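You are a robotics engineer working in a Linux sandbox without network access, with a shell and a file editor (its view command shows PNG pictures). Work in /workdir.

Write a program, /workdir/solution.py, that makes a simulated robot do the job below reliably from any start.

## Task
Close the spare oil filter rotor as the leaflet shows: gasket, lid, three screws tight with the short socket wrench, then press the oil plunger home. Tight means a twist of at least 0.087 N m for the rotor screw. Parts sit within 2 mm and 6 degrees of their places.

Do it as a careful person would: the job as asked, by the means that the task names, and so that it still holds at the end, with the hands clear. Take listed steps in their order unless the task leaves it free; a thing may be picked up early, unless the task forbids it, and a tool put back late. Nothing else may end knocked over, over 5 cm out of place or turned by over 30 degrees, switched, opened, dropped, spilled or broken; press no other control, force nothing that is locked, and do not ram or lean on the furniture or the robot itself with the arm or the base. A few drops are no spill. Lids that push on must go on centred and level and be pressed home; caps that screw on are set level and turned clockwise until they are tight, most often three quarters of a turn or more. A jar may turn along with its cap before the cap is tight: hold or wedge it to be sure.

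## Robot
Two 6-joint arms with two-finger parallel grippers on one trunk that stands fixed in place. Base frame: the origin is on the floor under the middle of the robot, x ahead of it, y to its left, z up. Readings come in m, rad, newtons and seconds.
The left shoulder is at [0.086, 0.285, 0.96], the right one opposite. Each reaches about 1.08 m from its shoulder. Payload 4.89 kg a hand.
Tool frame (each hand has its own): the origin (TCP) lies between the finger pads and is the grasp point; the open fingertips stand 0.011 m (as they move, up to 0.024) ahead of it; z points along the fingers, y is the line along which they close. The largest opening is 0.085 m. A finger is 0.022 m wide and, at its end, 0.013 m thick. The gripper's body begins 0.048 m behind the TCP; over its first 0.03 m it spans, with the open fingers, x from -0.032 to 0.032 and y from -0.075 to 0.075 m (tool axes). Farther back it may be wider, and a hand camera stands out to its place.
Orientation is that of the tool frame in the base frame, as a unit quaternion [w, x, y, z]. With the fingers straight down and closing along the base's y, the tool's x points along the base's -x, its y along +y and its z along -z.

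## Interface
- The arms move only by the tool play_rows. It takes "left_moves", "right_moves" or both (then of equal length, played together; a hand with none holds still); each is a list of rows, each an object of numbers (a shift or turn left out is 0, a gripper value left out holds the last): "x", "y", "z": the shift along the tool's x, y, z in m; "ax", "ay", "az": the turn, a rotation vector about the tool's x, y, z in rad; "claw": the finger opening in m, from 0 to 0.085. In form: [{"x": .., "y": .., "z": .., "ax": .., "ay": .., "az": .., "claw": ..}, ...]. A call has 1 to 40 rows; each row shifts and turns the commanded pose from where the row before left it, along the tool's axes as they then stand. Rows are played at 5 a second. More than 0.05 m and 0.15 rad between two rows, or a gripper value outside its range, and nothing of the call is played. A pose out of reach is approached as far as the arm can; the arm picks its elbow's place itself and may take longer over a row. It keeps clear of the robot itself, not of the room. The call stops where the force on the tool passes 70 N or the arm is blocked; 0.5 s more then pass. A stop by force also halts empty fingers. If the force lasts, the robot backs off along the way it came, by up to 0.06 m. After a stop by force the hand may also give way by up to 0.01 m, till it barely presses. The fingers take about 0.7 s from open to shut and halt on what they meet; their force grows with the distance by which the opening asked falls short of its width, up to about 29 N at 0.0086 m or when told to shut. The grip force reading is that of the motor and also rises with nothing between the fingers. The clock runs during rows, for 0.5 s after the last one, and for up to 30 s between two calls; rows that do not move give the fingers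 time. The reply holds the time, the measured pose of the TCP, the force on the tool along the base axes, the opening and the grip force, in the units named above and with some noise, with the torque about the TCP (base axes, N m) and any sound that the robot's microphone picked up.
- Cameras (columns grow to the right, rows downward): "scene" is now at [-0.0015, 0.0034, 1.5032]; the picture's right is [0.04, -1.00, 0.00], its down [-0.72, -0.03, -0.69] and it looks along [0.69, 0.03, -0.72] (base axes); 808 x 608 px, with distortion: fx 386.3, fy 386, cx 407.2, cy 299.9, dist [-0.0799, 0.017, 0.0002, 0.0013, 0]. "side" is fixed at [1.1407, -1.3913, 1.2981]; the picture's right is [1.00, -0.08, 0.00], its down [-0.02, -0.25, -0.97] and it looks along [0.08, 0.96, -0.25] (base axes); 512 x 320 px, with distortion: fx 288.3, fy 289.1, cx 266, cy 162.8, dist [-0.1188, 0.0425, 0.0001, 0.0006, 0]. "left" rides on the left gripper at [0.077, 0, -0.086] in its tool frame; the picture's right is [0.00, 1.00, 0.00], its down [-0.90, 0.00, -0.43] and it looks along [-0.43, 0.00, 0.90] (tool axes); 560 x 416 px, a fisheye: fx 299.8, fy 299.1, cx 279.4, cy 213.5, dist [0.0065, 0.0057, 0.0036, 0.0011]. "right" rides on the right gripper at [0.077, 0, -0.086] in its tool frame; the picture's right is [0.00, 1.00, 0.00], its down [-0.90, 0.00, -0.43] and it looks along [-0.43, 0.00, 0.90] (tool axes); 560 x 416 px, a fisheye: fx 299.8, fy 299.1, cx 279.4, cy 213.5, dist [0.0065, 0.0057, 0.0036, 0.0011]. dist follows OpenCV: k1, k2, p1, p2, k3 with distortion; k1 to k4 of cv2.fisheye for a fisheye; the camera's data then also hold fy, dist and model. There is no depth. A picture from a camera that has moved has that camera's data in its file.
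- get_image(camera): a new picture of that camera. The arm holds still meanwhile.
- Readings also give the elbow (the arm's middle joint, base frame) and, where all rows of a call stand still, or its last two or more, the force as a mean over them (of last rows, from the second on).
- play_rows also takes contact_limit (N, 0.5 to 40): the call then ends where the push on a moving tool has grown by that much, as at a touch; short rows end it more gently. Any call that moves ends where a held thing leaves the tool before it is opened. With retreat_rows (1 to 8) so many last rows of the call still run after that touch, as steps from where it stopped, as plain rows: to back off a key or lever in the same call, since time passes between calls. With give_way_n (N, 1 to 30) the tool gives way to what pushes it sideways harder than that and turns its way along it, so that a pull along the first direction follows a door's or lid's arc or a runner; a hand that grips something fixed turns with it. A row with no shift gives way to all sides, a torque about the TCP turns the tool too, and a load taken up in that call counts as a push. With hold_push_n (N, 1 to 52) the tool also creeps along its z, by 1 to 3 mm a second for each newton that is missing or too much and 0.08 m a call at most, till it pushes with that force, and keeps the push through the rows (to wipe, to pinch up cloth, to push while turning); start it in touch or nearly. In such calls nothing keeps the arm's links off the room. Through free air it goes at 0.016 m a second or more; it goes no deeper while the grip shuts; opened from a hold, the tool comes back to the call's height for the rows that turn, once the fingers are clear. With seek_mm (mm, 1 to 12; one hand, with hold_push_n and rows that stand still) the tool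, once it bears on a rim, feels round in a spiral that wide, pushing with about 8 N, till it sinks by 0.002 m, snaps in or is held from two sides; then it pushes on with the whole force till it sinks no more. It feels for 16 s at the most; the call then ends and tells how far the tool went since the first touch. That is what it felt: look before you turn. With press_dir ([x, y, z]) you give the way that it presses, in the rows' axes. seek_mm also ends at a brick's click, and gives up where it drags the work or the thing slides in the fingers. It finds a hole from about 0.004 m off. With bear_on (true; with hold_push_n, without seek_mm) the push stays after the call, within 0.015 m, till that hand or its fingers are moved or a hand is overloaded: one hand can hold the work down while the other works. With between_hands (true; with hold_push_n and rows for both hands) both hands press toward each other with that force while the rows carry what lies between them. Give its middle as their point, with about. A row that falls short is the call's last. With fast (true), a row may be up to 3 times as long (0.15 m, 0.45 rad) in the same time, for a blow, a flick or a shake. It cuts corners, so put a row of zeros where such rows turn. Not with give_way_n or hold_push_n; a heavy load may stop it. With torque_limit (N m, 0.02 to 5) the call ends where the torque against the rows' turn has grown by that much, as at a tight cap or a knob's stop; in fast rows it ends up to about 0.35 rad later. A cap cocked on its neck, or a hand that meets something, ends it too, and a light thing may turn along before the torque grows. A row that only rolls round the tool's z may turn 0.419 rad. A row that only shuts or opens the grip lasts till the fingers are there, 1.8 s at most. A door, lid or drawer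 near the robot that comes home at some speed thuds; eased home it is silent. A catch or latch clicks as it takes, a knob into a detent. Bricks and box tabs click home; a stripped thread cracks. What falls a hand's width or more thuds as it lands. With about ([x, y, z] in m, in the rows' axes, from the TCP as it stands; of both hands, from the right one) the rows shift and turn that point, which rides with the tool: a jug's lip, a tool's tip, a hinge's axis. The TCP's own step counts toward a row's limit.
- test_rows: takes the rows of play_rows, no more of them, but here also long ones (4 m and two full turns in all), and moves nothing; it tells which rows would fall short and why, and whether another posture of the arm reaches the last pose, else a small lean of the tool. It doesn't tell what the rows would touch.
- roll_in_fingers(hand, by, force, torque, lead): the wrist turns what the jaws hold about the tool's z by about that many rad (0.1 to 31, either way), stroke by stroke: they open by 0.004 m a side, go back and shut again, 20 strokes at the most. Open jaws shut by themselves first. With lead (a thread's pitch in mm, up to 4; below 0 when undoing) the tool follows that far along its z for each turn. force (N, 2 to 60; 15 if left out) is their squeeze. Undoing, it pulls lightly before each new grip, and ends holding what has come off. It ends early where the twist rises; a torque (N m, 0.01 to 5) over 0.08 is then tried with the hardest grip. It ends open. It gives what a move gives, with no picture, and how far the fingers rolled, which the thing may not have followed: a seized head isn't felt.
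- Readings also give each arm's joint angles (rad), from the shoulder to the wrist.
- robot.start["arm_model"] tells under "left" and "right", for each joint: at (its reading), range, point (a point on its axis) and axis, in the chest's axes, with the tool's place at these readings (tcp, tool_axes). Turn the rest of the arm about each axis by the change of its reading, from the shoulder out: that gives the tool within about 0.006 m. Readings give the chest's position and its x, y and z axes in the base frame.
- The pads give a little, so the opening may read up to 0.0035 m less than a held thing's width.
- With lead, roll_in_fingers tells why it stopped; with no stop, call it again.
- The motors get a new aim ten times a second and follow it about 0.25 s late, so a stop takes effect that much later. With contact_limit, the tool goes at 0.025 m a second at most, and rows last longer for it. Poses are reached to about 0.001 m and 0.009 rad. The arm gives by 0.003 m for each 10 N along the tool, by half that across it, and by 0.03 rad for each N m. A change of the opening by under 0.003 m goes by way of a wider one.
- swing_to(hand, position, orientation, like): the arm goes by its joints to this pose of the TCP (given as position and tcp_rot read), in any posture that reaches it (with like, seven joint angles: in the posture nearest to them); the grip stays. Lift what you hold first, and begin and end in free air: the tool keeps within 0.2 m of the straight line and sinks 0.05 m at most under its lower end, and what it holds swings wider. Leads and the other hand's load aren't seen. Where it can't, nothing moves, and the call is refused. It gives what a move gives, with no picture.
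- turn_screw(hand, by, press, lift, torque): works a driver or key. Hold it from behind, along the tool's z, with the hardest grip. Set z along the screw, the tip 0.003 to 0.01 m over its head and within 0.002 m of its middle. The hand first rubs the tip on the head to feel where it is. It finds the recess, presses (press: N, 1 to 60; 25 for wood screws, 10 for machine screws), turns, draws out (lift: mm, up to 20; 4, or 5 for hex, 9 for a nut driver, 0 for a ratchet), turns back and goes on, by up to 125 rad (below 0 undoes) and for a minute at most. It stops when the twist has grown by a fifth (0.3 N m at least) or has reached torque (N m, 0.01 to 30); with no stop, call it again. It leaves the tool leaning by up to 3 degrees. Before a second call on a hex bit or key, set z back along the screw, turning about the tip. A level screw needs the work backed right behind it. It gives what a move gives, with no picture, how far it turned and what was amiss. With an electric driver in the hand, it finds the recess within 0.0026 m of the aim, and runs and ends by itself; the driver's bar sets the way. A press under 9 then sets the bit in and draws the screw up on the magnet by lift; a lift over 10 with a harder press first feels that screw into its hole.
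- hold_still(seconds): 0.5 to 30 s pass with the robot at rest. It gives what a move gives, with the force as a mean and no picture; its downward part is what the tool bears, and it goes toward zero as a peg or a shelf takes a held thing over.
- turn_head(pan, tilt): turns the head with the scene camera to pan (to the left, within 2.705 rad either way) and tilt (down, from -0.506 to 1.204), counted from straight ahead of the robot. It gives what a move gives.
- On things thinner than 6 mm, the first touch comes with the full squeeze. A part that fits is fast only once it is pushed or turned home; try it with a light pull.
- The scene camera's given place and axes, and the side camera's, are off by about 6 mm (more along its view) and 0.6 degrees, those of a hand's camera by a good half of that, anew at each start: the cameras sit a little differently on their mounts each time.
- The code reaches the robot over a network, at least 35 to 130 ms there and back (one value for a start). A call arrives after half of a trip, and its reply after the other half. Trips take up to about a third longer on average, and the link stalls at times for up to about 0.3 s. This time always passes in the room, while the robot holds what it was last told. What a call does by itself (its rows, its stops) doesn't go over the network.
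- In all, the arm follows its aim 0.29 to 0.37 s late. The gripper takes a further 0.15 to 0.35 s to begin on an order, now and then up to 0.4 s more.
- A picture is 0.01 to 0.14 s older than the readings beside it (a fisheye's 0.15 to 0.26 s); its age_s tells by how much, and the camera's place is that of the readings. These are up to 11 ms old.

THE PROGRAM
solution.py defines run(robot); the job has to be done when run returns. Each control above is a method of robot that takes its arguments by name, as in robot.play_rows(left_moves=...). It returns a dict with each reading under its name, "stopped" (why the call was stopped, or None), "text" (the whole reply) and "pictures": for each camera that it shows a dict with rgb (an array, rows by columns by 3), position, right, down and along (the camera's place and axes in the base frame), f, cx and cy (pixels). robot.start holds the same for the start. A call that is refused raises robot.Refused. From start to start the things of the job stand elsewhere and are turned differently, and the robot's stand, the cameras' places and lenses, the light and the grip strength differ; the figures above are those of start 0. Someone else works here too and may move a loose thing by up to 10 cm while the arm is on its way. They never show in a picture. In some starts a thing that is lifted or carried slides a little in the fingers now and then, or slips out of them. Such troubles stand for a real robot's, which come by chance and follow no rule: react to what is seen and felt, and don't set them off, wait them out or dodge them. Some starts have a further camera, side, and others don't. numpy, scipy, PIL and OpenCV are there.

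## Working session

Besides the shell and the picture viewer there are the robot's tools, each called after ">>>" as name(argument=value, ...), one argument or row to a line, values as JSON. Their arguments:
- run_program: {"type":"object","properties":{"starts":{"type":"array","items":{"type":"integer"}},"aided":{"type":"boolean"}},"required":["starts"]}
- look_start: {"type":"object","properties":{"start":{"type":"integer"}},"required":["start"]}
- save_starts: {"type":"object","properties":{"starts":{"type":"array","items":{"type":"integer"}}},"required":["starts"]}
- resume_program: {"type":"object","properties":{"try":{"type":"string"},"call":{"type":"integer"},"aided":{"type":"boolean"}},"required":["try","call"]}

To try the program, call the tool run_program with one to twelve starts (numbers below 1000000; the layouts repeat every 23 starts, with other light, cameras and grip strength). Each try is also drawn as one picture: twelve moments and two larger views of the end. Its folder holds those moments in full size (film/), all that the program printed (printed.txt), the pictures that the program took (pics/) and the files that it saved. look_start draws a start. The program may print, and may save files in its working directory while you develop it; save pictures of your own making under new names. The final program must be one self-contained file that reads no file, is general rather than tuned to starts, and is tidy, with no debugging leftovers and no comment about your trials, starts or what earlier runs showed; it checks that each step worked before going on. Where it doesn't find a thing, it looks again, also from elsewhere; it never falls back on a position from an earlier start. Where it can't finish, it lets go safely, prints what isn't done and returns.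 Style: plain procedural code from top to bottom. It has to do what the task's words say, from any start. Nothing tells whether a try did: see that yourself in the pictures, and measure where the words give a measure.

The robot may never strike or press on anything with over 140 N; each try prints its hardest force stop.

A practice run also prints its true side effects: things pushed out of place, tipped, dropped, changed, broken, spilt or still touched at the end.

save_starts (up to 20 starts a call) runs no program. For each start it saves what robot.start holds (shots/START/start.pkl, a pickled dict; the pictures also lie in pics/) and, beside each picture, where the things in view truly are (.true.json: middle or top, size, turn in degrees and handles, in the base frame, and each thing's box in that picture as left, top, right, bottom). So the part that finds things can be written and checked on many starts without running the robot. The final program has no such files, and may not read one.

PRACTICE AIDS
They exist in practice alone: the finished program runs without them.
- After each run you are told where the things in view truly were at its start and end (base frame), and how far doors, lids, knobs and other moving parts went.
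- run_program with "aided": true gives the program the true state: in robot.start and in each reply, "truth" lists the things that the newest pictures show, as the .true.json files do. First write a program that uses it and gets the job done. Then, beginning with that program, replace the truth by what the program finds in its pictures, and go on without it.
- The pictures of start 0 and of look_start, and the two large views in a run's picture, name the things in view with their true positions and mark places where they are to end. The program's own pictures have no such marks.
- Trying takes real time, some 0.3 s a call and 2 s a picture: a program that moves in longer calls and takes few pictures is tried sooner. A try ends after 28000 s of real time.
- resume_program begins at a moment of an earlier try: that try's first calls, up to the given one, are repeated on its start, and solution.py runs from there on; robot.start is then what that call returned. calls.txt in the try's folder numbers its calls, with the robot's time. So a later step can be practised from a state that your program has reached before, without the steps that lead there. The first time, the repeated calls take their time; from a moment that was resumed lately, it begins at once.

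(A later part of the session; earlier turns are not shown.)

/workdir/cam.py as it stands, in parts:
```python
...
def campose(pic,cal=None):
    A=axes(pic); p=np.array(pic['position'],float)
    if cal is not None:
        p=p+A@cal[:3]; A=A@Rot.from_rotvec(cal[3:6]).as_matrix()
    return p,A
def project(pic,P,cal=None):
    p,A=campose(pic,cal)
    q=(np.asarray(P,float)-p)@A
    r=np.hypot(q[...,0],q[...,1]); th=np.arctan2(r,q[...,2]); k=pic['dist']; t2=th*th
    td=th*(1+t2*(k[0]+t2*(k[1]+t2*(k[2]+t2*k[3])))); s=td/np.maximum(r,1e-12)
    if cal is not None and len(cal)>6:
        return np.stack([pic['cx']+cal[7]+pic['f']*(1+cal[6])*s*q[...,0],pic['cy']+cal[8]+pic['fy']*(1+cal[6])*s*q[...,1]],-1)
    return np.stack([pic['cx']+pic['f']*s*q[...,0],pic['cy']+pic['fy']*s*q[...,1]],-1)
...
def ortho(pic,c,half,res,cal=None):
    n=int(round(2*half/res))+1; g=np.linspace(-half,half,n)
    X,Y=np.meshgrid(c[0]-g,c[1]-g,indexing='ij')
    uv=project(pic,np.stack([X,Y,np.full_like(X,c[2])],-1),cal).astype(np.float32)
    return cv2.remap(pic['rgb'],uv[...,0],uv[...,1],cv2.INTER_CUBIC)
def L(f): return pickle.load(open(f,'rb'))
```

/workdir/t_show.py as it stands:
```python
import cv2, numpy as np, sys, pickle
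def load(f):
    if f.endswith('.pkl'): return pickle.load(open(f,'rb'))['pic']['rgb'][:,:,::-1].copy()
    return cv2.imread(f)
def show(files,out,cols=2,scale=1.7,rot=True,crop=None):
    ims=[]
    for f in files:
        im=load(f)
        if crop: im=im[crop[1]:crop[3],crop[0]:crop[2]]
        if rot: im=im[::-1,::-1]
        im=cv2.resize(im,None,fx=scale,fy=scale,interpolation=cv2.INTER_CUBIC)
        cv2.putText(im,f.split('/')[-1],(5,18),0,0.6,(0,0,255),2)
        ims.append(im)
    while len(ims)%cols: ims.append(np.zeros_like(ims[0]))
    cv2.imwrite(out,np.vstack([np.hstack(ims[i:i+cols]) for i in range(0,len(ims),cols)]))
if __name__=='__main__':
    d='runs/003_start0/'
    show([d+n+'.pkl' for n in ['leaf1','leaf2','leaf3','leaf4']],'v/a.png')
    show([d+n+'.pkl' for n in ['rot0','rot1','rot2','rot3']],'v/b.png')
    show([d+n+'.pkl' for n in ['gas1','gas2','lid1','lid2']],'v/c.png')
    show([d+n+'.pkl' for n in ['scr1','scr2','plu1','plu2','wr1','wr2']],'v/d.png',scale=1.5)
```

>>> run_program(
  starts=[0],
  aided=true,
)

```text
start 0: the program ran to its end; ended at 112 s after 93 calls; force stops 0; side effects: none; picture: runs/004_start0/film.png
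truly, at the start (base frame, m): rotor gasket middle [0.675, 0.23, 0.753], turned -65.0 degrees; rotor lid middle [0.83, 0.254, 0.752], turned -74.0 degrees; rotor screw middle [0.613, 0.144, 0.748], turned -158.0 degrees; rotor screw middle [0.764, -0.12, 0.748], turned 34.0 degrees; rotor screw middle [0.627, 0.026, 0.748], turned 7.0 degrees; oil plunger middle [0.747, -0.076, 0.751], turned -95.0 degrees; short socket wrench middle [0.8, -0.13, 0.807], turned 0.0 degrees
truly, at the end (base frame, m): rotor gasket middle [0.675, 0.23, 0.753], turned -65.0 degrees; rotor lid middle [0.83, 0.254, 0.752], turned -74.0 degrees; rotor screw middle [0.613, 0.144, 0.748], turned -158.0 degrees; rotor screw middle [0.764, -0.12, 0.748], turned 34.0 degrees; rotor screw middle [0.627, 0.026, 0.748], turned 7.0 degrees; oil plunger middle [0.747, -0.076, 0.751], turned -95.0 degrees; wing nut middle [0.735, -0.52, 0.851], turned -90.0 degrees; air cleaner cover middle [0.735, -0.52, 0.814], turned -90.0 degrees; clogged air filter middle [0.79, -0.355, 0.775], turned -90.0 degrees; short socket wrench middle [0.8, -0.13, 0.807], turned 0.0 degrees
 -3.142]
chest position: [-0.0001, 0.0, 0.96]
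chest axes: [[1.0, 0.0, 0.0], [0.0, 1.0, 0.0], [0.0, 0.0, 1.0]]
head pan, tilt: [0.04, 0.805]
stopped in row 8 (left hand): the force on the tool changed by as much as was asked; the commanded pose now lies on the row's line, as far along as the tool got
0.04 [0.651, 0.3514, 0.7624] [0.0, 0.5, 0.7]
[0.6509, 0.3503, 0.7821]
clock: 103.6
left_position: [0.651, 0.3513, 0.7553]
left_tcp_rot: [0.0, -0.002, 1.0, 0.001]
left_wrist_force: [-0.3, -0.3, 1.4]
left_wrist_torque: [-0.03, 0.01, -0.01]
left_gripper_width: 0.074
left_grasp_force: 0.7
left_joint angles: [-0.11, 0.607, 0.0, 1.885, 2.492, 1.573, -0.106]
left_elbow: [0.3029, 0.4397, 1.3074]
right_position: [0.5481, -0.351, 1.0495]
right_tcp_rot: [0.001, 0.0, 1.0, 0.001]
right_wrist_force: [0.6, 0.3, -0.6]
right_wrist_torque: [0.01, -0.02, -0.01]
right_gripper_width: 0.0852
right_grasp_force: 0.1
right_joint angles: [-0.136, -0.016, 0.0, 1.827, 1.812, 1.569, -0.134]
right_elbow: [0.0547, -0.413, 1.3851]
left joints allow a turn about the tool's z of: [2.967, -3.142]
chest position: [-0.0001, 0.0, 0.96]
chest axes: [[1.0, 0.0, 0.0], [0.0, 1.0, 0.0], [0.0, 0.0, 1.0]]
head pan, tilt: [0.04, 0.805]
stopped in row 9 (left hand): the force on the tool changed by as much as was asked; the commanded pose now lies on the row's line, as far along as the tool got
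0.074 [0.651, 0.3512, 0.7554] [0.3, 0.0, 1.0]
[0.6506, 0.35, 0.7744]
clock: 109.5
left_position: [0.6515, 0.3505, 0.7509]
left_tcp_rot: [0.0, -0.002, 1.0, 0.001]
left_wrist_force: [-0.2, 1.3, 1.3]
left_wrist_torque: [-0.05, 0.02, -0.02]
left_gripper_width: 0.0855
left_grasp_force: 0.0
left_joint angles: [-0.11, 0.616, 0.0, 1.883, 2.501, 1.573, -0.106]
left_elbow: [0.3053, 0.4396, 1.3102]
right_position: [0.5481, -0.3509, 1.0495]
right_tcp_rot: [0.0, 0.0, 1.0, 0.001]
right_wrist_force: [-0.4, 0.0, -0.5]
right_wrist_torque: [-0.01, 0.01, 0.02]
right_gripper_width: 0.0852
right_grasp_force: 0.1
right_joint angles: [-0.136, -0.016, 0.0, 1.827, 1.812, 1.569, -0.134]
right_elbow: [0.0547, -0.413, 1.3851]
left joints allow a turn about the tool's z of: [2.967, -3.142]
chest position: [-0.0001, 0.0, 0.96]
chest axes: [[1.0, 0.0, 0.0], [0.0, 1.0, 0.0], [0.0, 0.0, 1.0]]
head pan, tilt: [0.04, 0.805]
stopped in row 8 (left hand): the force on the tool changed by as much as was asked; the commanded pose now lies on the row's line, as far along as the tool got
0.085 [0.6514, 0.3504, 0.751] [0.0, 0.3, 0.2]
[0.6509, 0.3498, 0.771]
```

```bash
cd /workdir; d=$(ls -d runs/* | tail -1); echo $d; grep -v "^right\|^chest\|^head\|elbow" $d/printed.txt | head -150
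```

```text
runs/004_start0
move right [ 0.55 -0.35  1.05] err mm [-2.2 -0.8 -0.3] rot [ 0.006 -0.002  0.   ] None [-0.3, 0.4, 0.0] t 2.1 []
move left [0.7  0.07 0.95] err mm [0.2 0.9 0. ] rot [ 0.     0.    -0.002] None [1.3, -1.3, -0.5] t 5.6 []
    hold [0.2 0.9 0. ] [ 0.     0.    -0.002] [-0.5, 0.6, 0.0] 6.7
    corr [-0.6 -1.2 -0.9] [ 0.     0.    -0.002] [0.2, -0.3, -0.4] 8.9
    corr [-0.2  0.   0. ] [0.    0.    0.006] [-0.4, -0.1, -0.2] 10.3
    corr [0.7 0.1 0. ] [ 0.     0.    -0.002] [0.2, 1.9, -0.5] 11.6
    hold [0.7 0.1 0.1] [ 0.     0.    -0.002] [-0.6, -0.3, 0.0] 12.7
move left [0.76 0.07 0.85] err mm [-0.4 -1.8  1.8] rot [ 0.     0.002 -0.002] None [0.6, 0.1, -0.2] t 14.1 []
    hold [-0.4 -1.7  1.9] [ 0.     0.    -0.002] [-0.5, -0.2, -0.1] 15.2
    corr [0.4 0.3 0.1] [ 0.     0.    -0.002] [-0.3, -0.6, -1.0] 16.5
    corr [-0.5  0.1 -0.9] [0.    0.    0.008] [0.3, 1.0, -0.4] 17.9
    corr [ 0.   0.6 -0.7] [ 0.     0.    -0.002] [0.0, -0.3, -0.4] 19.2
    hold [ 0.   0.7 -0.7] [ 0.     0.    -0.002] [0.5, 0.7, 0.7] 20.3
move left [0.76  0.072 0.845] err mm [ 0.3 -0.1  0.5] rot [ 0.     0.    -0.002] None [-0.3, 0.7, 0.5] t 21.3 []
    hold [ 0.2 -0.1  0.4] [ 0.     0.    -0.002] [0.6, 0.2, -0.1] 22.4
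    corr [ 0.1 -0.1 -0.8] [ 0.     0.    -0.002] [0.1, -0.1, 0.3] 23.8
    corr [ 0.  -0.2  0.1] [ 0.     0.    -0.002] [0.4, -0.9, 0.2] 25.1
    corr [0.  0.8 0.3] [ 0.     0.    -0.002] [0.3, -0.5, 0.2] 26.5
    hold [0.  0.8 0.2] [ 0.     0.    -0.002] [0.5, -0.3, 0.6] 27.6
move left [0.758 0.072 0.845] err mm [ 0.1 -0.3  0.2] rot [0.    0.    0.008] None [0.6, -1.3, 1.0] t 28.5 []
    hold [ 0.2 -0.2  0.3] [0.    0.    0.008] [0.6, 0.5, -1.0] 29.6
    corr [ 0.2 -0.3 -0.7] [ 0.     0.    -0.002] [0.3, 0.3, 0.7] 31.0
    corr [0.2 0.6 0.2] [ 0.     0.    -0.002] [0.7, 0.3, -0.2] 32.4
    corr [ 0.  -0.3  0. ] [ 0.     0.    -0.002] [-0.3, 0.5, 0.2] 33.7
    hold [ 0.1 -0.3  0.1] [ 0.     0.    -0.002] [-0.2, -0.6, -0.7] 34.8
move left [0.725 0.07  0.852] err mm [ 0.7 -0.2  0.6] rot [ 0.    -0.002 -0.002] None [0.1, 0.1, 0.4] t 35.8 []
move left [0.695 0.11  0.832] err mm [-1.7 -0.9  0.4] rot [-0.002 -0.002  0.006] None [0.0, -0.7, -0.3] t 38.3 []
move left [0.755 0.07  0.822] err mm [-0.6  0.8 -1.7] rot [ 0.002  0.002 -0.002] None [0.5, -0.3, -0.4] t 40.7 []
move left [0.7062 0.07   0.8447] err mm [-0.   0.8  0.4] rot [-0.001  -0.0055  0.0039] None [-0.6, 0.3, 0.2] t 43.5 []
move left [0.7296 0.0616 0.852 ] err mm [ 0.4 -0.2 -0. ] rot [0.0018 0.001  0.0006] None [0.1, -0.1, 0.0] t 47.0 []
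move left [0.705 0.06  0.862] err mm [-0.8 -0.   1.2] rot [0.     0.0028 0.0008] None [-0.2, -1.9, 0.3] t 50.0 []
move left [0.765  0.0335 0.8526] err mm [-0.6  0.5  0.1] rot [-0.0055  0.0014  0.0011] None [-0.2, -0.2, -0.9] t 52.6 []
move left [0.725 0.07  0.952] err mm [ 2.4 -0.9 -0.4] rot [ 0.006 -0.002  0.002] None [-0.3, -0.4, 0.0] t 57.0 []
move left [0.7296 0.0784 0.922 ] err mm [-1.7 -0.5 -0.5] rot [-0.0018  0.001  -0.0016] None [-0.1, -0.3, 0.3] t 60.5 []
move left [0.735 0.08  0.922] err mm [0.6 0.1 0.3] rot [-0.0014  0.0042 -0.0036] None [-0.7, -0.6, -0.2] t 63.5 []
move left [0.725 0.07  0.922] err mm [-0.5  0.5  0.8] rot [ 0.    -0.002  0.002] None [0.2, -0.1, 0.0] t 67.9 []
move left [0.7593 0.07   0.8368] err mm [-1.5 -1.   0.7] rot [-0.0026 -0.0009 -0.0037] None [0.1, -0.2, 0.7] t 70.5 []
move left [0.7  0.07 0.95] err mm [ 2.4 -0.3  0.2] rot [ 0.002  0.004 -0.002] None [-0.5, -0.4, 0.3] t 73.1 []
move left [0.76  0.254 0.79 ] err mm [-0.8 -1.1 -0.3] rot [0.0018 0.0011 0.001 ] None [-0.6, 0.6, -0.4] t 75.5 []
move left [0.65 0.25 0.9 ] err mm [-1.5  1.4 -0.4] rot [-0.006 -0.008 -0.004] None [-0.4, 0.4, 0.5] t 79.3 []
0.074 0.0744 0.1 80.4
0.04 0.0402 0.0 82.1
0.019 0.0194 0.0 83.8
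0.008 0.0085 0.0 85.2
0.0 0.0 23.6 86.7
move left [0.65 0.35 0.79] err mm [-1.3  2.4  0.6] rot [0.    0.    0.004] None [0.0, -0.2, 0.3] t 88.4 []
clock: 91.7
left_position: [0.6514, 0.3505, 0.7638]
left_tcp_rot: [0.0, -0.002, 1.0, 0.001]
left_wrist_force: [-0.2, -0.4, 0.6]
left_wrist_torque: [-0.02, -0.01, 0.03]
left_gripper_width: 0.0
left_grasp_force: 23.6
left_joint angles: [-0.108, 0.59, 0.0, 1.88, 2.471, 1.573, -0.105]
left joints allow a turn about the tool's z of: [2.967, -3.142]
stopped in row 9 (left hand): the force on the tool changed by as much as was asked; the commanded pose now lies on the row's line, as far along as the tool got
0.0 [0.6513, 0.3505, 0.7638] [-0.1, 0.7, 0.3]
[0.651, 0.3506, 0.7841]
clock: 97.5
left_position: [0.651, 0.3515, 0.7624]
left_tcp_rot: [0.0, -0.002, 1.0, 0.001]
left_wrist_force: [0.1, 0.5, 1.3]
left_wrist_torque: [-0.02, 0.0, 0.02]
left_gripper_width: 0.0399
left_grasp_force: 0.1
left_joint angles: [-0.112, 0.593, 0.0, 1.881, 2.475, 1.573, -0.106]
left joints allow a turn about the tool's z of: [2.967, -3.142]
stopped in row 8 (left hand): the force on the tool changed by as much as was asked; the commanded pose now lies on the row's line, as far along as the tool got
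0.04 [0.651, 0.3514, 0.7624] [0.0, 0.5, 0.7]
[0.6509, 0.3503, 0.7821]
clock: 103.6
left_position: [0.651, 0.3513, 0.7553]
left_tcp_rot: [0.0, -0.002, 1.0, 0.001]
left_wrist_force: [-0.3, -0.3, 1.4]
left_wrist_torque: [-0.03, 0.01, -0.01]
left_gripper_width: 0.074
left_grasp_force: 0.7
left_joint angles: [-0.11, 0.607, 0.0, 1.885, 2.492, 1.573, -0.106]
left joints allow a turn about the tool's z of: [2.967, -3.142]
stopped in row 9 (left hand): the force on the tool changed by as much as was asked; the commanded pose now lies on the row's line, as far along as the tool got
0.074 [0.651, 0.3512, 0.7554] [0.3, 0.0, 1.0]
[0.6506, 0.35, 0.7744]
clock: 109.5
left_position: [0.6515, 0.3505, 0.7509]
left_tcp_rot: [0.0, -0.002, 1.0, 0.001]
left_wrist_force: [-0.2, 1.3, 1.3]
left_wrist_torque: [-0.05, 0.02, -0.02]
left_gripper_width: 0.0855
left_grasp_force: 0.0
left_joint angles: [-0.11, 0.616, 0.0, 1.883, 2.501, 1.573, -0.106]
left joints allow a turn about the tool's z of: [2.967, -3.142]
stopped in row 8 (left hand): the force on the tool changed by as much as was asked; the commanded pose now lies on the row's line, as far along as the tool got
0.085 [0.6514, 0.3504, 0.751] [0.0, 0.3, 0.2]
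[0.6509, 0.3498, 0.771]
```

```bash
cd /workdir; cat >> cam.py <<'E'
from scipy.ndimage import gaussian_filter1d
def sample(pic,P,cal=None):
    uv=project(pic,P,cal).astype(np.float32)
    return cv2.remap(pic['rgb'].astype(np.float32),uv[...,0],uv[...,1],cv2.INTER_CUBIC,borderMode=cv2.BORDER_REPLICATE)
def ring(pic,c,r,band,cal=None,sign=0,n=48,tol=0.00025):
    c=np.array(c,float); a=np.arange(n)*2*np.pi/n; U=np.stack([np.cos(a),np.sin(a),0*a],1); st=0.00005
    for it in range(3):
        rr=np.arange(max(r-band,0.0003),r+band,st)
        v=sample(pic,c+U[:,None]*rr[None,:,None],cal)
        g=gaussian_filter1d(v,3,axis=1,order=1,mode='nearest')
        g=np.linalg.norm(g,axis=2) if sign==0 else sign*g.mean(2)
        e=rr[g.argmax(1)]; A=np.c_[U[:,:2],np.ones(n)]; w=np.ones(n)
        for s in (4,2,1,1,1):
            x=np.linalg.lstsq(A*w[:,None],e*w,rcond=None)[0]; d=e-A@x; w=1/np.sqrt(1+(d/(tol*s))**4)
        c[:2]+=x[:2]; r=x[2]; band=max(band*0.7,0.0008)
    return c,r,np.mean(abs(d)<tol)
E
cat > t_cal.py <<'E'
from cam import *
from scipy.optimize import least_squares
d='runs/004_start0/'
cal=np.load('cal0.npy'); c0=np.array([.734,.071,.7913])
pics=[L(d+f'cal{i}.pkl')['pic'] for i in range(12)]
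def holes(x): a=x[3]+np.arange(3)*2*np.pi/3; return x[:3]+x[4]*np.stack([np.cos(a),np.sin(a),0*a],1)
x=np.r_[c0,0,0.028]
for it in range(3):
    obs=[]
    for i,p in enumerate(pics):
        for k,h in enumerate(holes(x)):
            c,r,q=ring(p,h,0.0025,0.002,cal,1)
            if it==2: print(i,k,np.round((c-h)*1e3,2),round(r*1e3,2),q)
            if q>0.6: obs.append((i,k,project(p,c,cal)))
    for n in (6,9) if it==2 else (6,):
        def res(y):
            H=holes(y[:5]); return np.concatenate([project(pics[i],H[k],y[5:])-uv for i,k,uv in obs]+[y[5:8]/0.004*.1,y[8:11]/0.006*.1])
        s=least_squares(res,np.r_[x,cal[:6],np.zeros(n-6)],x_scale=0.001,loss='soft_l1',f_scale=0.3)
        print(n,len(obs),np.round(s.x,5),np.sqrt(np.mean(s.fun**2)))
        if n==6: x=s.x[:5]; cal=s.x[5:]
print(np.round(s.fun[:-6].reshape(-1,6),1) if len(obs)==36 else '')
np.save('cal0.npy',cal)
for i,p in enumerate(pics):
    print(i,[ (np.round((c-x[:3])[:2]*1e3,2),round(r*1e3,2),round(q,2)) for c,r,q in (ring(p,x[:3],0.0205,0.002,cal),ring(p,x[:3],0.040,0.0012,cal))])
ims=[ortho(p,x[:3],0.05,0.00025,cal) for p in pics]
cv2.imwrite('v/a.png',np.vstack([np.hstack(ims[i:i+4]) for i in (0,4,8)])[:,:,::-1])
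from t_show import show
show([d+n+'.pkl' for n in ['lidside','w74','w19','w8']],'v/b.png')
E
python3 t_cal.py
```

```text
6 35 [ 7.3498e-01  7.0530e-02  7.9174e-01 -3.1000e-04  2.8010e-02 -2.7000e-04
 -8.0000e-05 -7.4100e-03 -2.4900e-03  3.6000e-04  2.2500e-03] 0.20028728083498518
6 35 [ 7.3499e-01  7.0530e-02  7.9174e-01 -5.0000e-04  2.8020e-02 -2.5000e-04
 -7.0000e-05 -7.4200e-03 -2.4700e-03  2.9000e-04  2.3500e-03] 0.19661238798165692
0 0 [ 0.06 -0.15  0.  ] 2.25 0.9375
0 1 [-0.02 -0.17  0.  ] 2.36 1.0
0 2 [-0.06 -0.18  0.  ] 2.36 0.9791666666666666
1 0 [-0.12 -0.01  0.  ] 2.24 0.7291666666666666
1 1 [-0.4  -0.08  0.  ] 2.33 0.9583333333333334
1 2 [-0.57 -1.39  0.  ] 3.25 0.4166666666666667
2 0 [ 0.14 -0.05  0.  ] 2.47 0.9791666666666666
2 1 [ 0.06 -0.05  0.  ] 2.48 1.0
2 2 [-0.02  0.01  0.  ] 2.47 0.9791666666666666
3 0 [ 0.2  -0.03  0.  ] 2.17 0.8541666666666666
3 1 [0.17 0.05 0.  ] 2.45 0.9791666666666666
3 2 [0.   0.05 0.  ] 2.26 0.6875
4 0 [ 0.21 -0.04  0.  ] 2.42 0.9166666666666666
4 1 [ 0.13 -0.05  0.  ] 2.32 0.9166666666666666
4 2 [ 0.09 -0.07  0.  ] 2.38 1.0
5 0 [-0.02  0.16  0.  ] 2.35 0.9375
5 1 [-0.15 -0.03  0.  ] 2.16 0.875
5 2 [0.03 0.19 0.  ] 2.37 0.7708333333333334
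6 0 [-0.25 -0.36  0.  ] 2.1 0.875
6 1 [-0.05 -0.27  0.  ] 2.15 0.7916666666666666
6 2 [-0.19 -0.13  0.  ] 2.23 0.7083333333333334
7 0 [ 0.13 -0.1   0.  ] 2.09 0.7083333333333334
7 1 [ 0.04 -0.32  0.  ] 2.33 0.7708333333333334
7 2 [-0.   -0.14  0.  ] 2.25 0.875
8 0 [-0.09  0.16  0.  ] 2.11 0.7708333333333334
8 1 [-0.14  0.08  0.  ] 2.18 0.8958333333333334
8 2 [-0.06  0.16  0.  ] 2.22 0.875
9 0 [-0.09 -0.01  0.  ] 2.32 0.7083333333333334
9 1 [-0.04  0.18  0.  ] 2.32 0.8541666666666666
9 2 [0.13 0.06 0.  ] 2.18 0.75
10 0 [0.14 0.28 0.  ] 2.2 0.7916666666666666
10 1 [0.23 0.15 0.  ] 2.49 0.75
10 2 [0.38 0.15 0.  ] 2.2 0.8125
11 0 [0.01 0.17 0.  ] 2.4 0.9791666666666666
11 1 [-0.03  0.25  0.  ] 2.43 0.9583333333333334
11 2 [-0.08  0.13  0.  ] 2.41 0.9375
6 35 [ 7.3499e-01  7.0530e-02  7.9173e-01 -5.3000e-04  2.8010e-02 -2.4000e-04
 -9.0000e-05 -7.4100e-03 -2.5400e-03  2.1000e-04  2.3900e-03] 0.19785847811744842
9 35 [ 7.34990e-01  7.05300e-02  7.91750e-01 -1.02000e-03  2.80100e-02
 -2.30000e-04 -1.00000e-04 -6.97000e-03  5.30000e-04 -6.53000e-03
  2.94000e-03 -2.46000e-03 -1.99405e+00 -9.47740e-01] 0.1960930704607676

0 [(array([ 0.05, -0.12]), np.float64(20.38), np.float64(0.81)), (array([0.22, 0.57]), np.float64(39.36), np.float64(0.6))]
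1 [(array([-0.19,  0.02]), np.float64(20.29), np.float64(0.69)), (array([-0.15, -0.16]), np.float64(39.13), np.float64(0.46))]
2 [(array([0.01, 0.06]), np.float64(20.42), np.float64(0.96)), (array([ 0.23, -0.02]), np.float64(39.61), np.float64(0.52))]
3 [(array([0.16, 0.11]), np.float64(20.39), np.float64(0.71)), (array([0.99, 0.44]), np.float64(39.39), np.float64(0.54))]
4 [(array([0.22, 0.03]), np.float64(20.4), np.float64(0.88)), (array([0.29, 0.94]), np.float64(39.21), np.float64(0.65))]
5 [(array([0.02, 0.15]), np.float64(20.26), np.float64(0.65)), (array([0.24, 0.79]), np.float64(39.51), np.float64(0.56))]
6 [(array([-0.01, -0.32]), np.float64(20.27), np.float64(0.69)), (array([-0.16,  0.48]), np.float64(39.74), np.float64(0.54))]
7 [(array([-0.15,  0.05]), np.float64(20.3), np.float64(0.67)), (array([ 0.03, -0.43]), np.float64(39.87), np.float64(0.54))]
8 [(array([-0.23,  0.26]), np.float64(20.29), np.float64(0.73)), (array([0.34, 0.11]), np.float64(39.22), np.float64(0.62))]
9 [(array([0.01, 0.2 ]), np.float64(20.31), np.float64(0.83)), (array([-0.07,  0.12]), np.float64(39.25), np.float64(0.6))]
10 [(array([0.05, 0.22]), np.float64(20.39), np.float64(0.77)), (array([ 0.38, -0.27]), np.float64(39.71), np.float64(0.67))]
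11 [(array([0.08, 0.12]), np.float64(20.41), np.float64(0.85)), (array([-0.16,  0.56]), np.float64(39.19), np.float64(0.62))]
```

View /workdir/v/a.png

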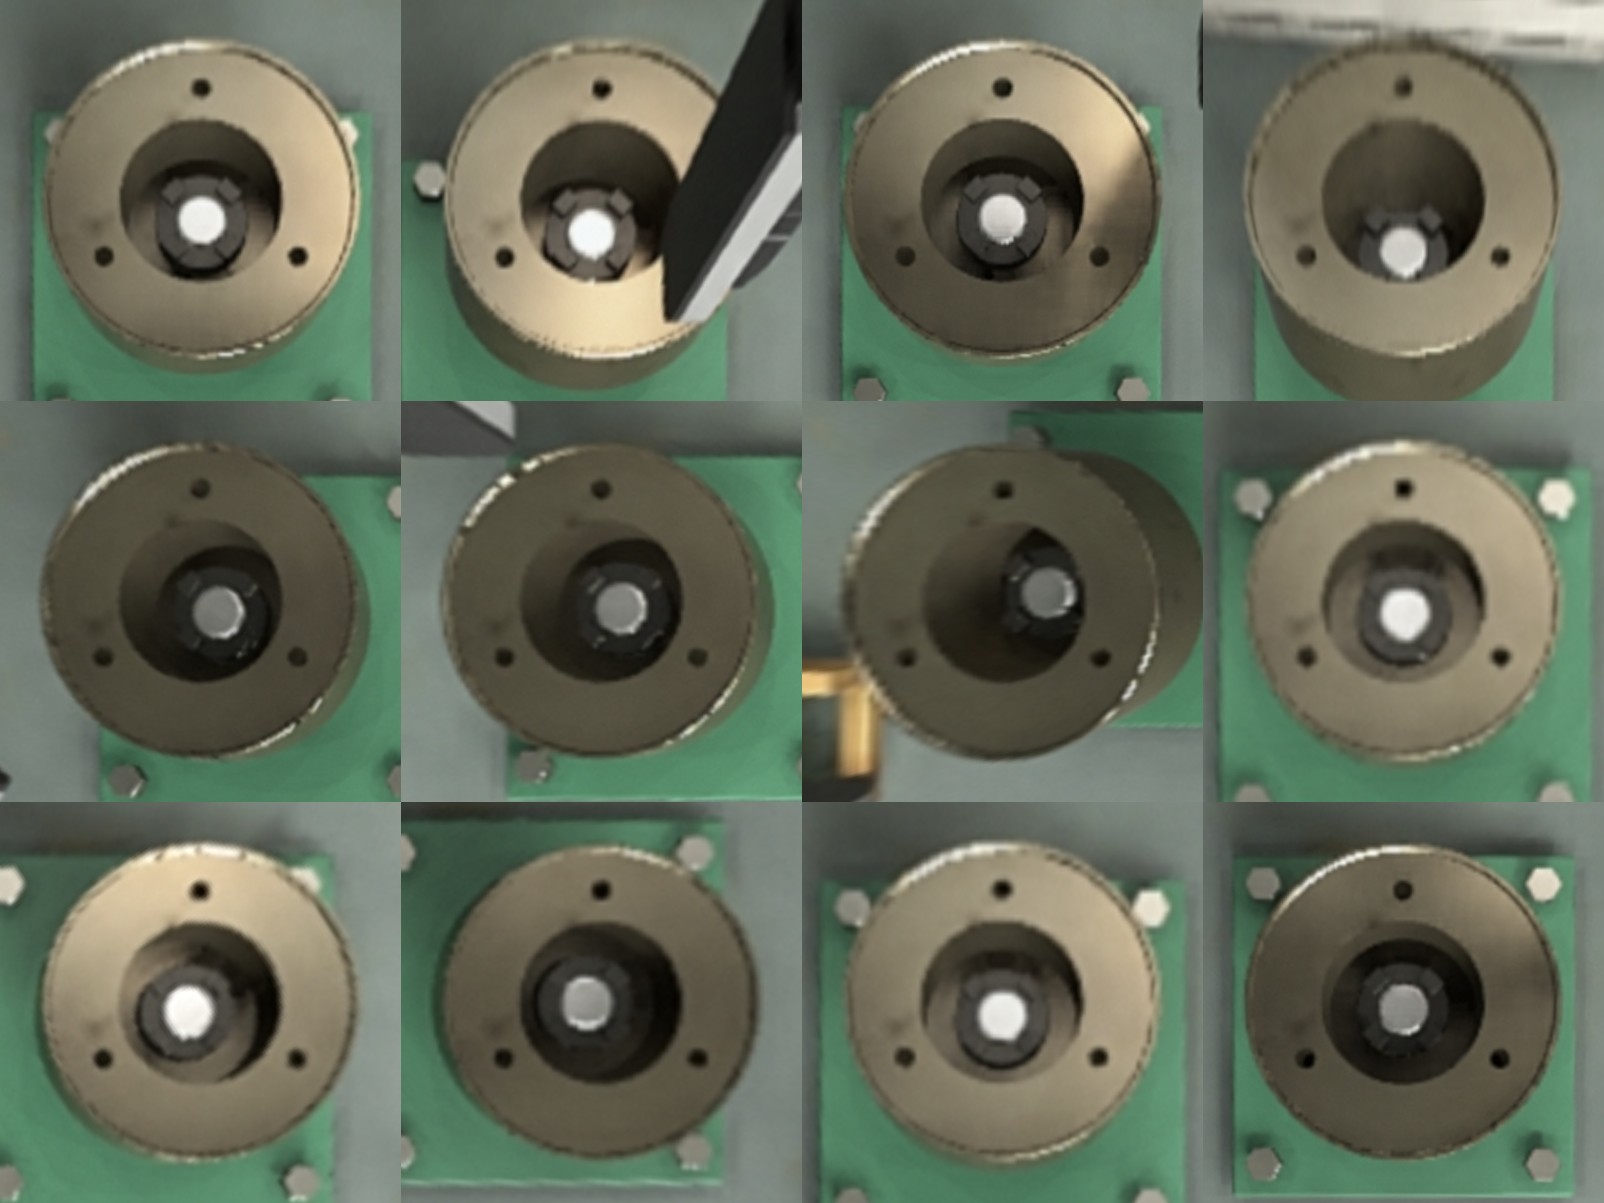

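View /workdir/v/b.png

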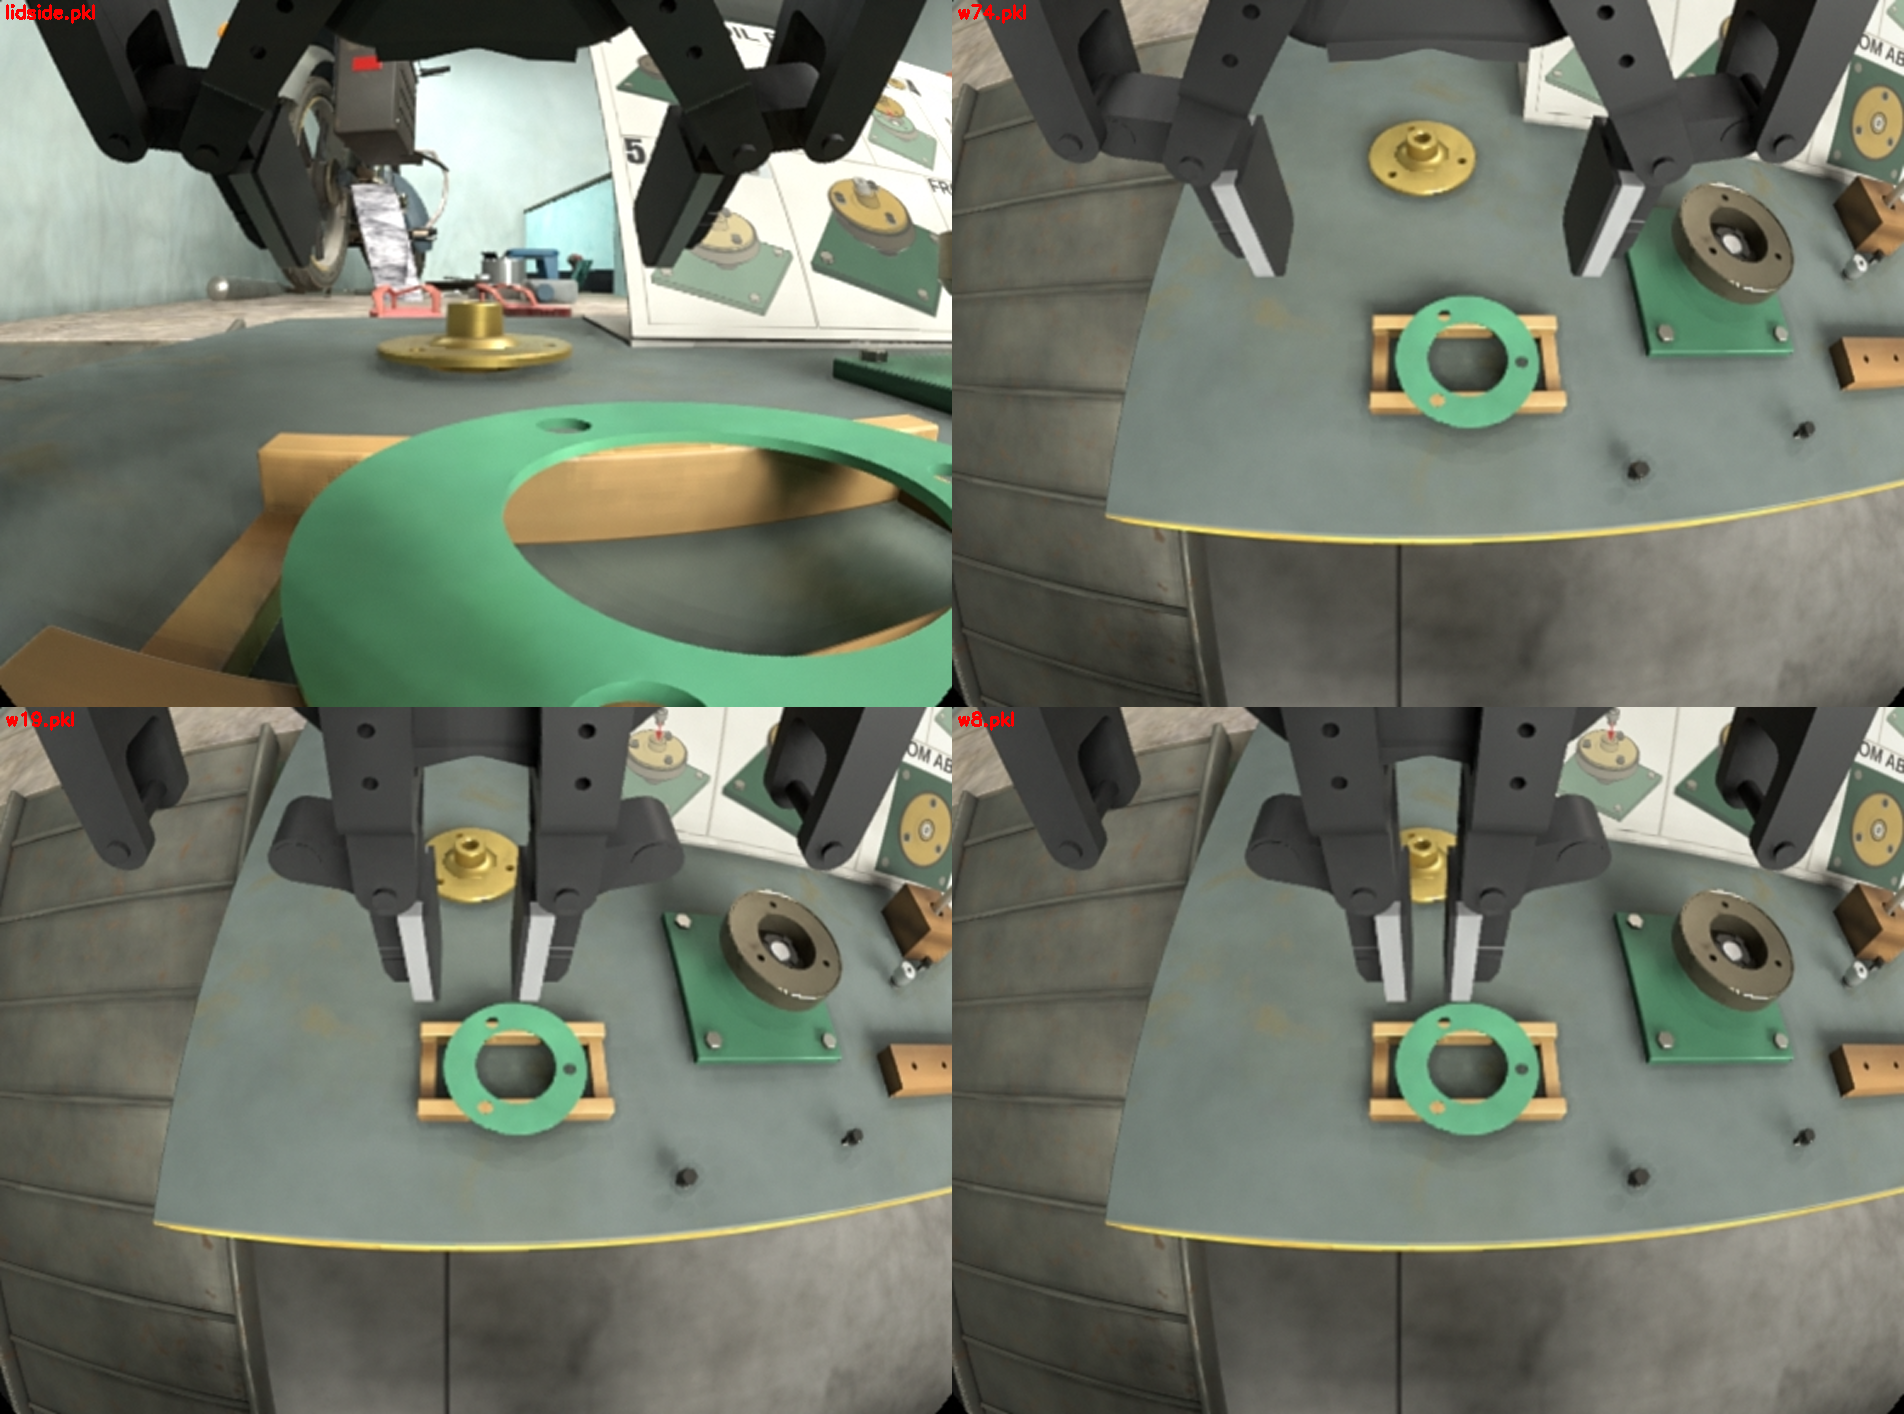

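```bash
cd /workdir; cat >> cam.py <<'E'
def vert(pic,c,half,res,cal=None):
    p,A=campose(pic,cal); c=np.array(c,float); d=c-p; s=np.cross(d,[0,0,1]); s/=np.linalg.norm(s)
    n=int(round(2*half/res))+1; g=np.linspace(-half,half,n)
    P=c+g[None,:,None]*s-g[:,None,None]*np.array([0,0,1.])
    return np.clip(sample(pic,P,cal),0,255).astype(np.uint8)
def zoom(pic,c,half,k,cal,rings=(),gamma=0.7):
    uv=project(pic,c,cal); 
    M=np.array([[-k,0,k*(half+uv[0])],[0,-k,k*(half+uv[1])]])
    im=cv2.warpAffine(pic['rgb'],M,(2*half*k,2*half*k),flags=cv2.INTER_CUBIC)
    im=(255*(im/255.)**gamma).astype(np.uint8)
    a=np.linspace(0,2*np.pi,61)
    for r,z in rings:
        P=np.stack([c[0]+r*np.cos(a),c[1]+r*np.sin(a),0*a+z],1); q=project(pic,P,cal)@M[:,:2].T+M[:,2]
        for t in q: cv2.circle(im,tuple(int(round(v)) for v in t),1,(255,0,0),-1)
    return im
E
cat > t_prof.py <<'E'
from cam import *
cal=np.load('cal0.npy'); d='runs/003_start0/'
ims=[]
lid=[(.0195,.74),(.0367,.744),(.0367,.747),(.018,.747),(.0098,.764),(.005,.764)]
ims.append(zoom(L('runs/004_start0/lidside.pkl')['pic'],[.83,.2545,.75],75,6,cal,lid))
ims.append(zoom(L(d+'lid2.pkl')['pic'],[.83,.2545,.75],75,6,cal,lid))
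scr=[(.0025,.74),(.005,.748),(.005,.749),(.0046,.756)]
a=[zoom(L(d+n+'.pkl')['pic'],c,25,9,cal,scr) for n,c in (('scr2',[.613,.1445,.748]),('scr1',[.613,.1445,.748]),('rot3',[.627,.0265,.748]),('gas2',[.613,.1445,.748]))]
ims.append(np.vstack([np.hstack(a[:2]),np.hstack(a[2:])]))
pl=[(.0048,.74),(.0075,.75),(.0075,.762)]
a=[zoom(L(d+n+'.pkl')['pic'],[.747,-.076,.751],25,9,c,pl) for n,c in (('plu1',None),('plu2',None),('rot3',cal),('rot2',cal))]
ims.append(np.vstack([np.hstack(a[:2]),np.hstack(a[2:])]))
cv2.imwrite('v/a.png',np.vstack([np.hstack(ims[:2]),np.hstack(ims[2:])])[:,:,::-1])
E
python3 t_prof.py
```

```text
(no output)
```

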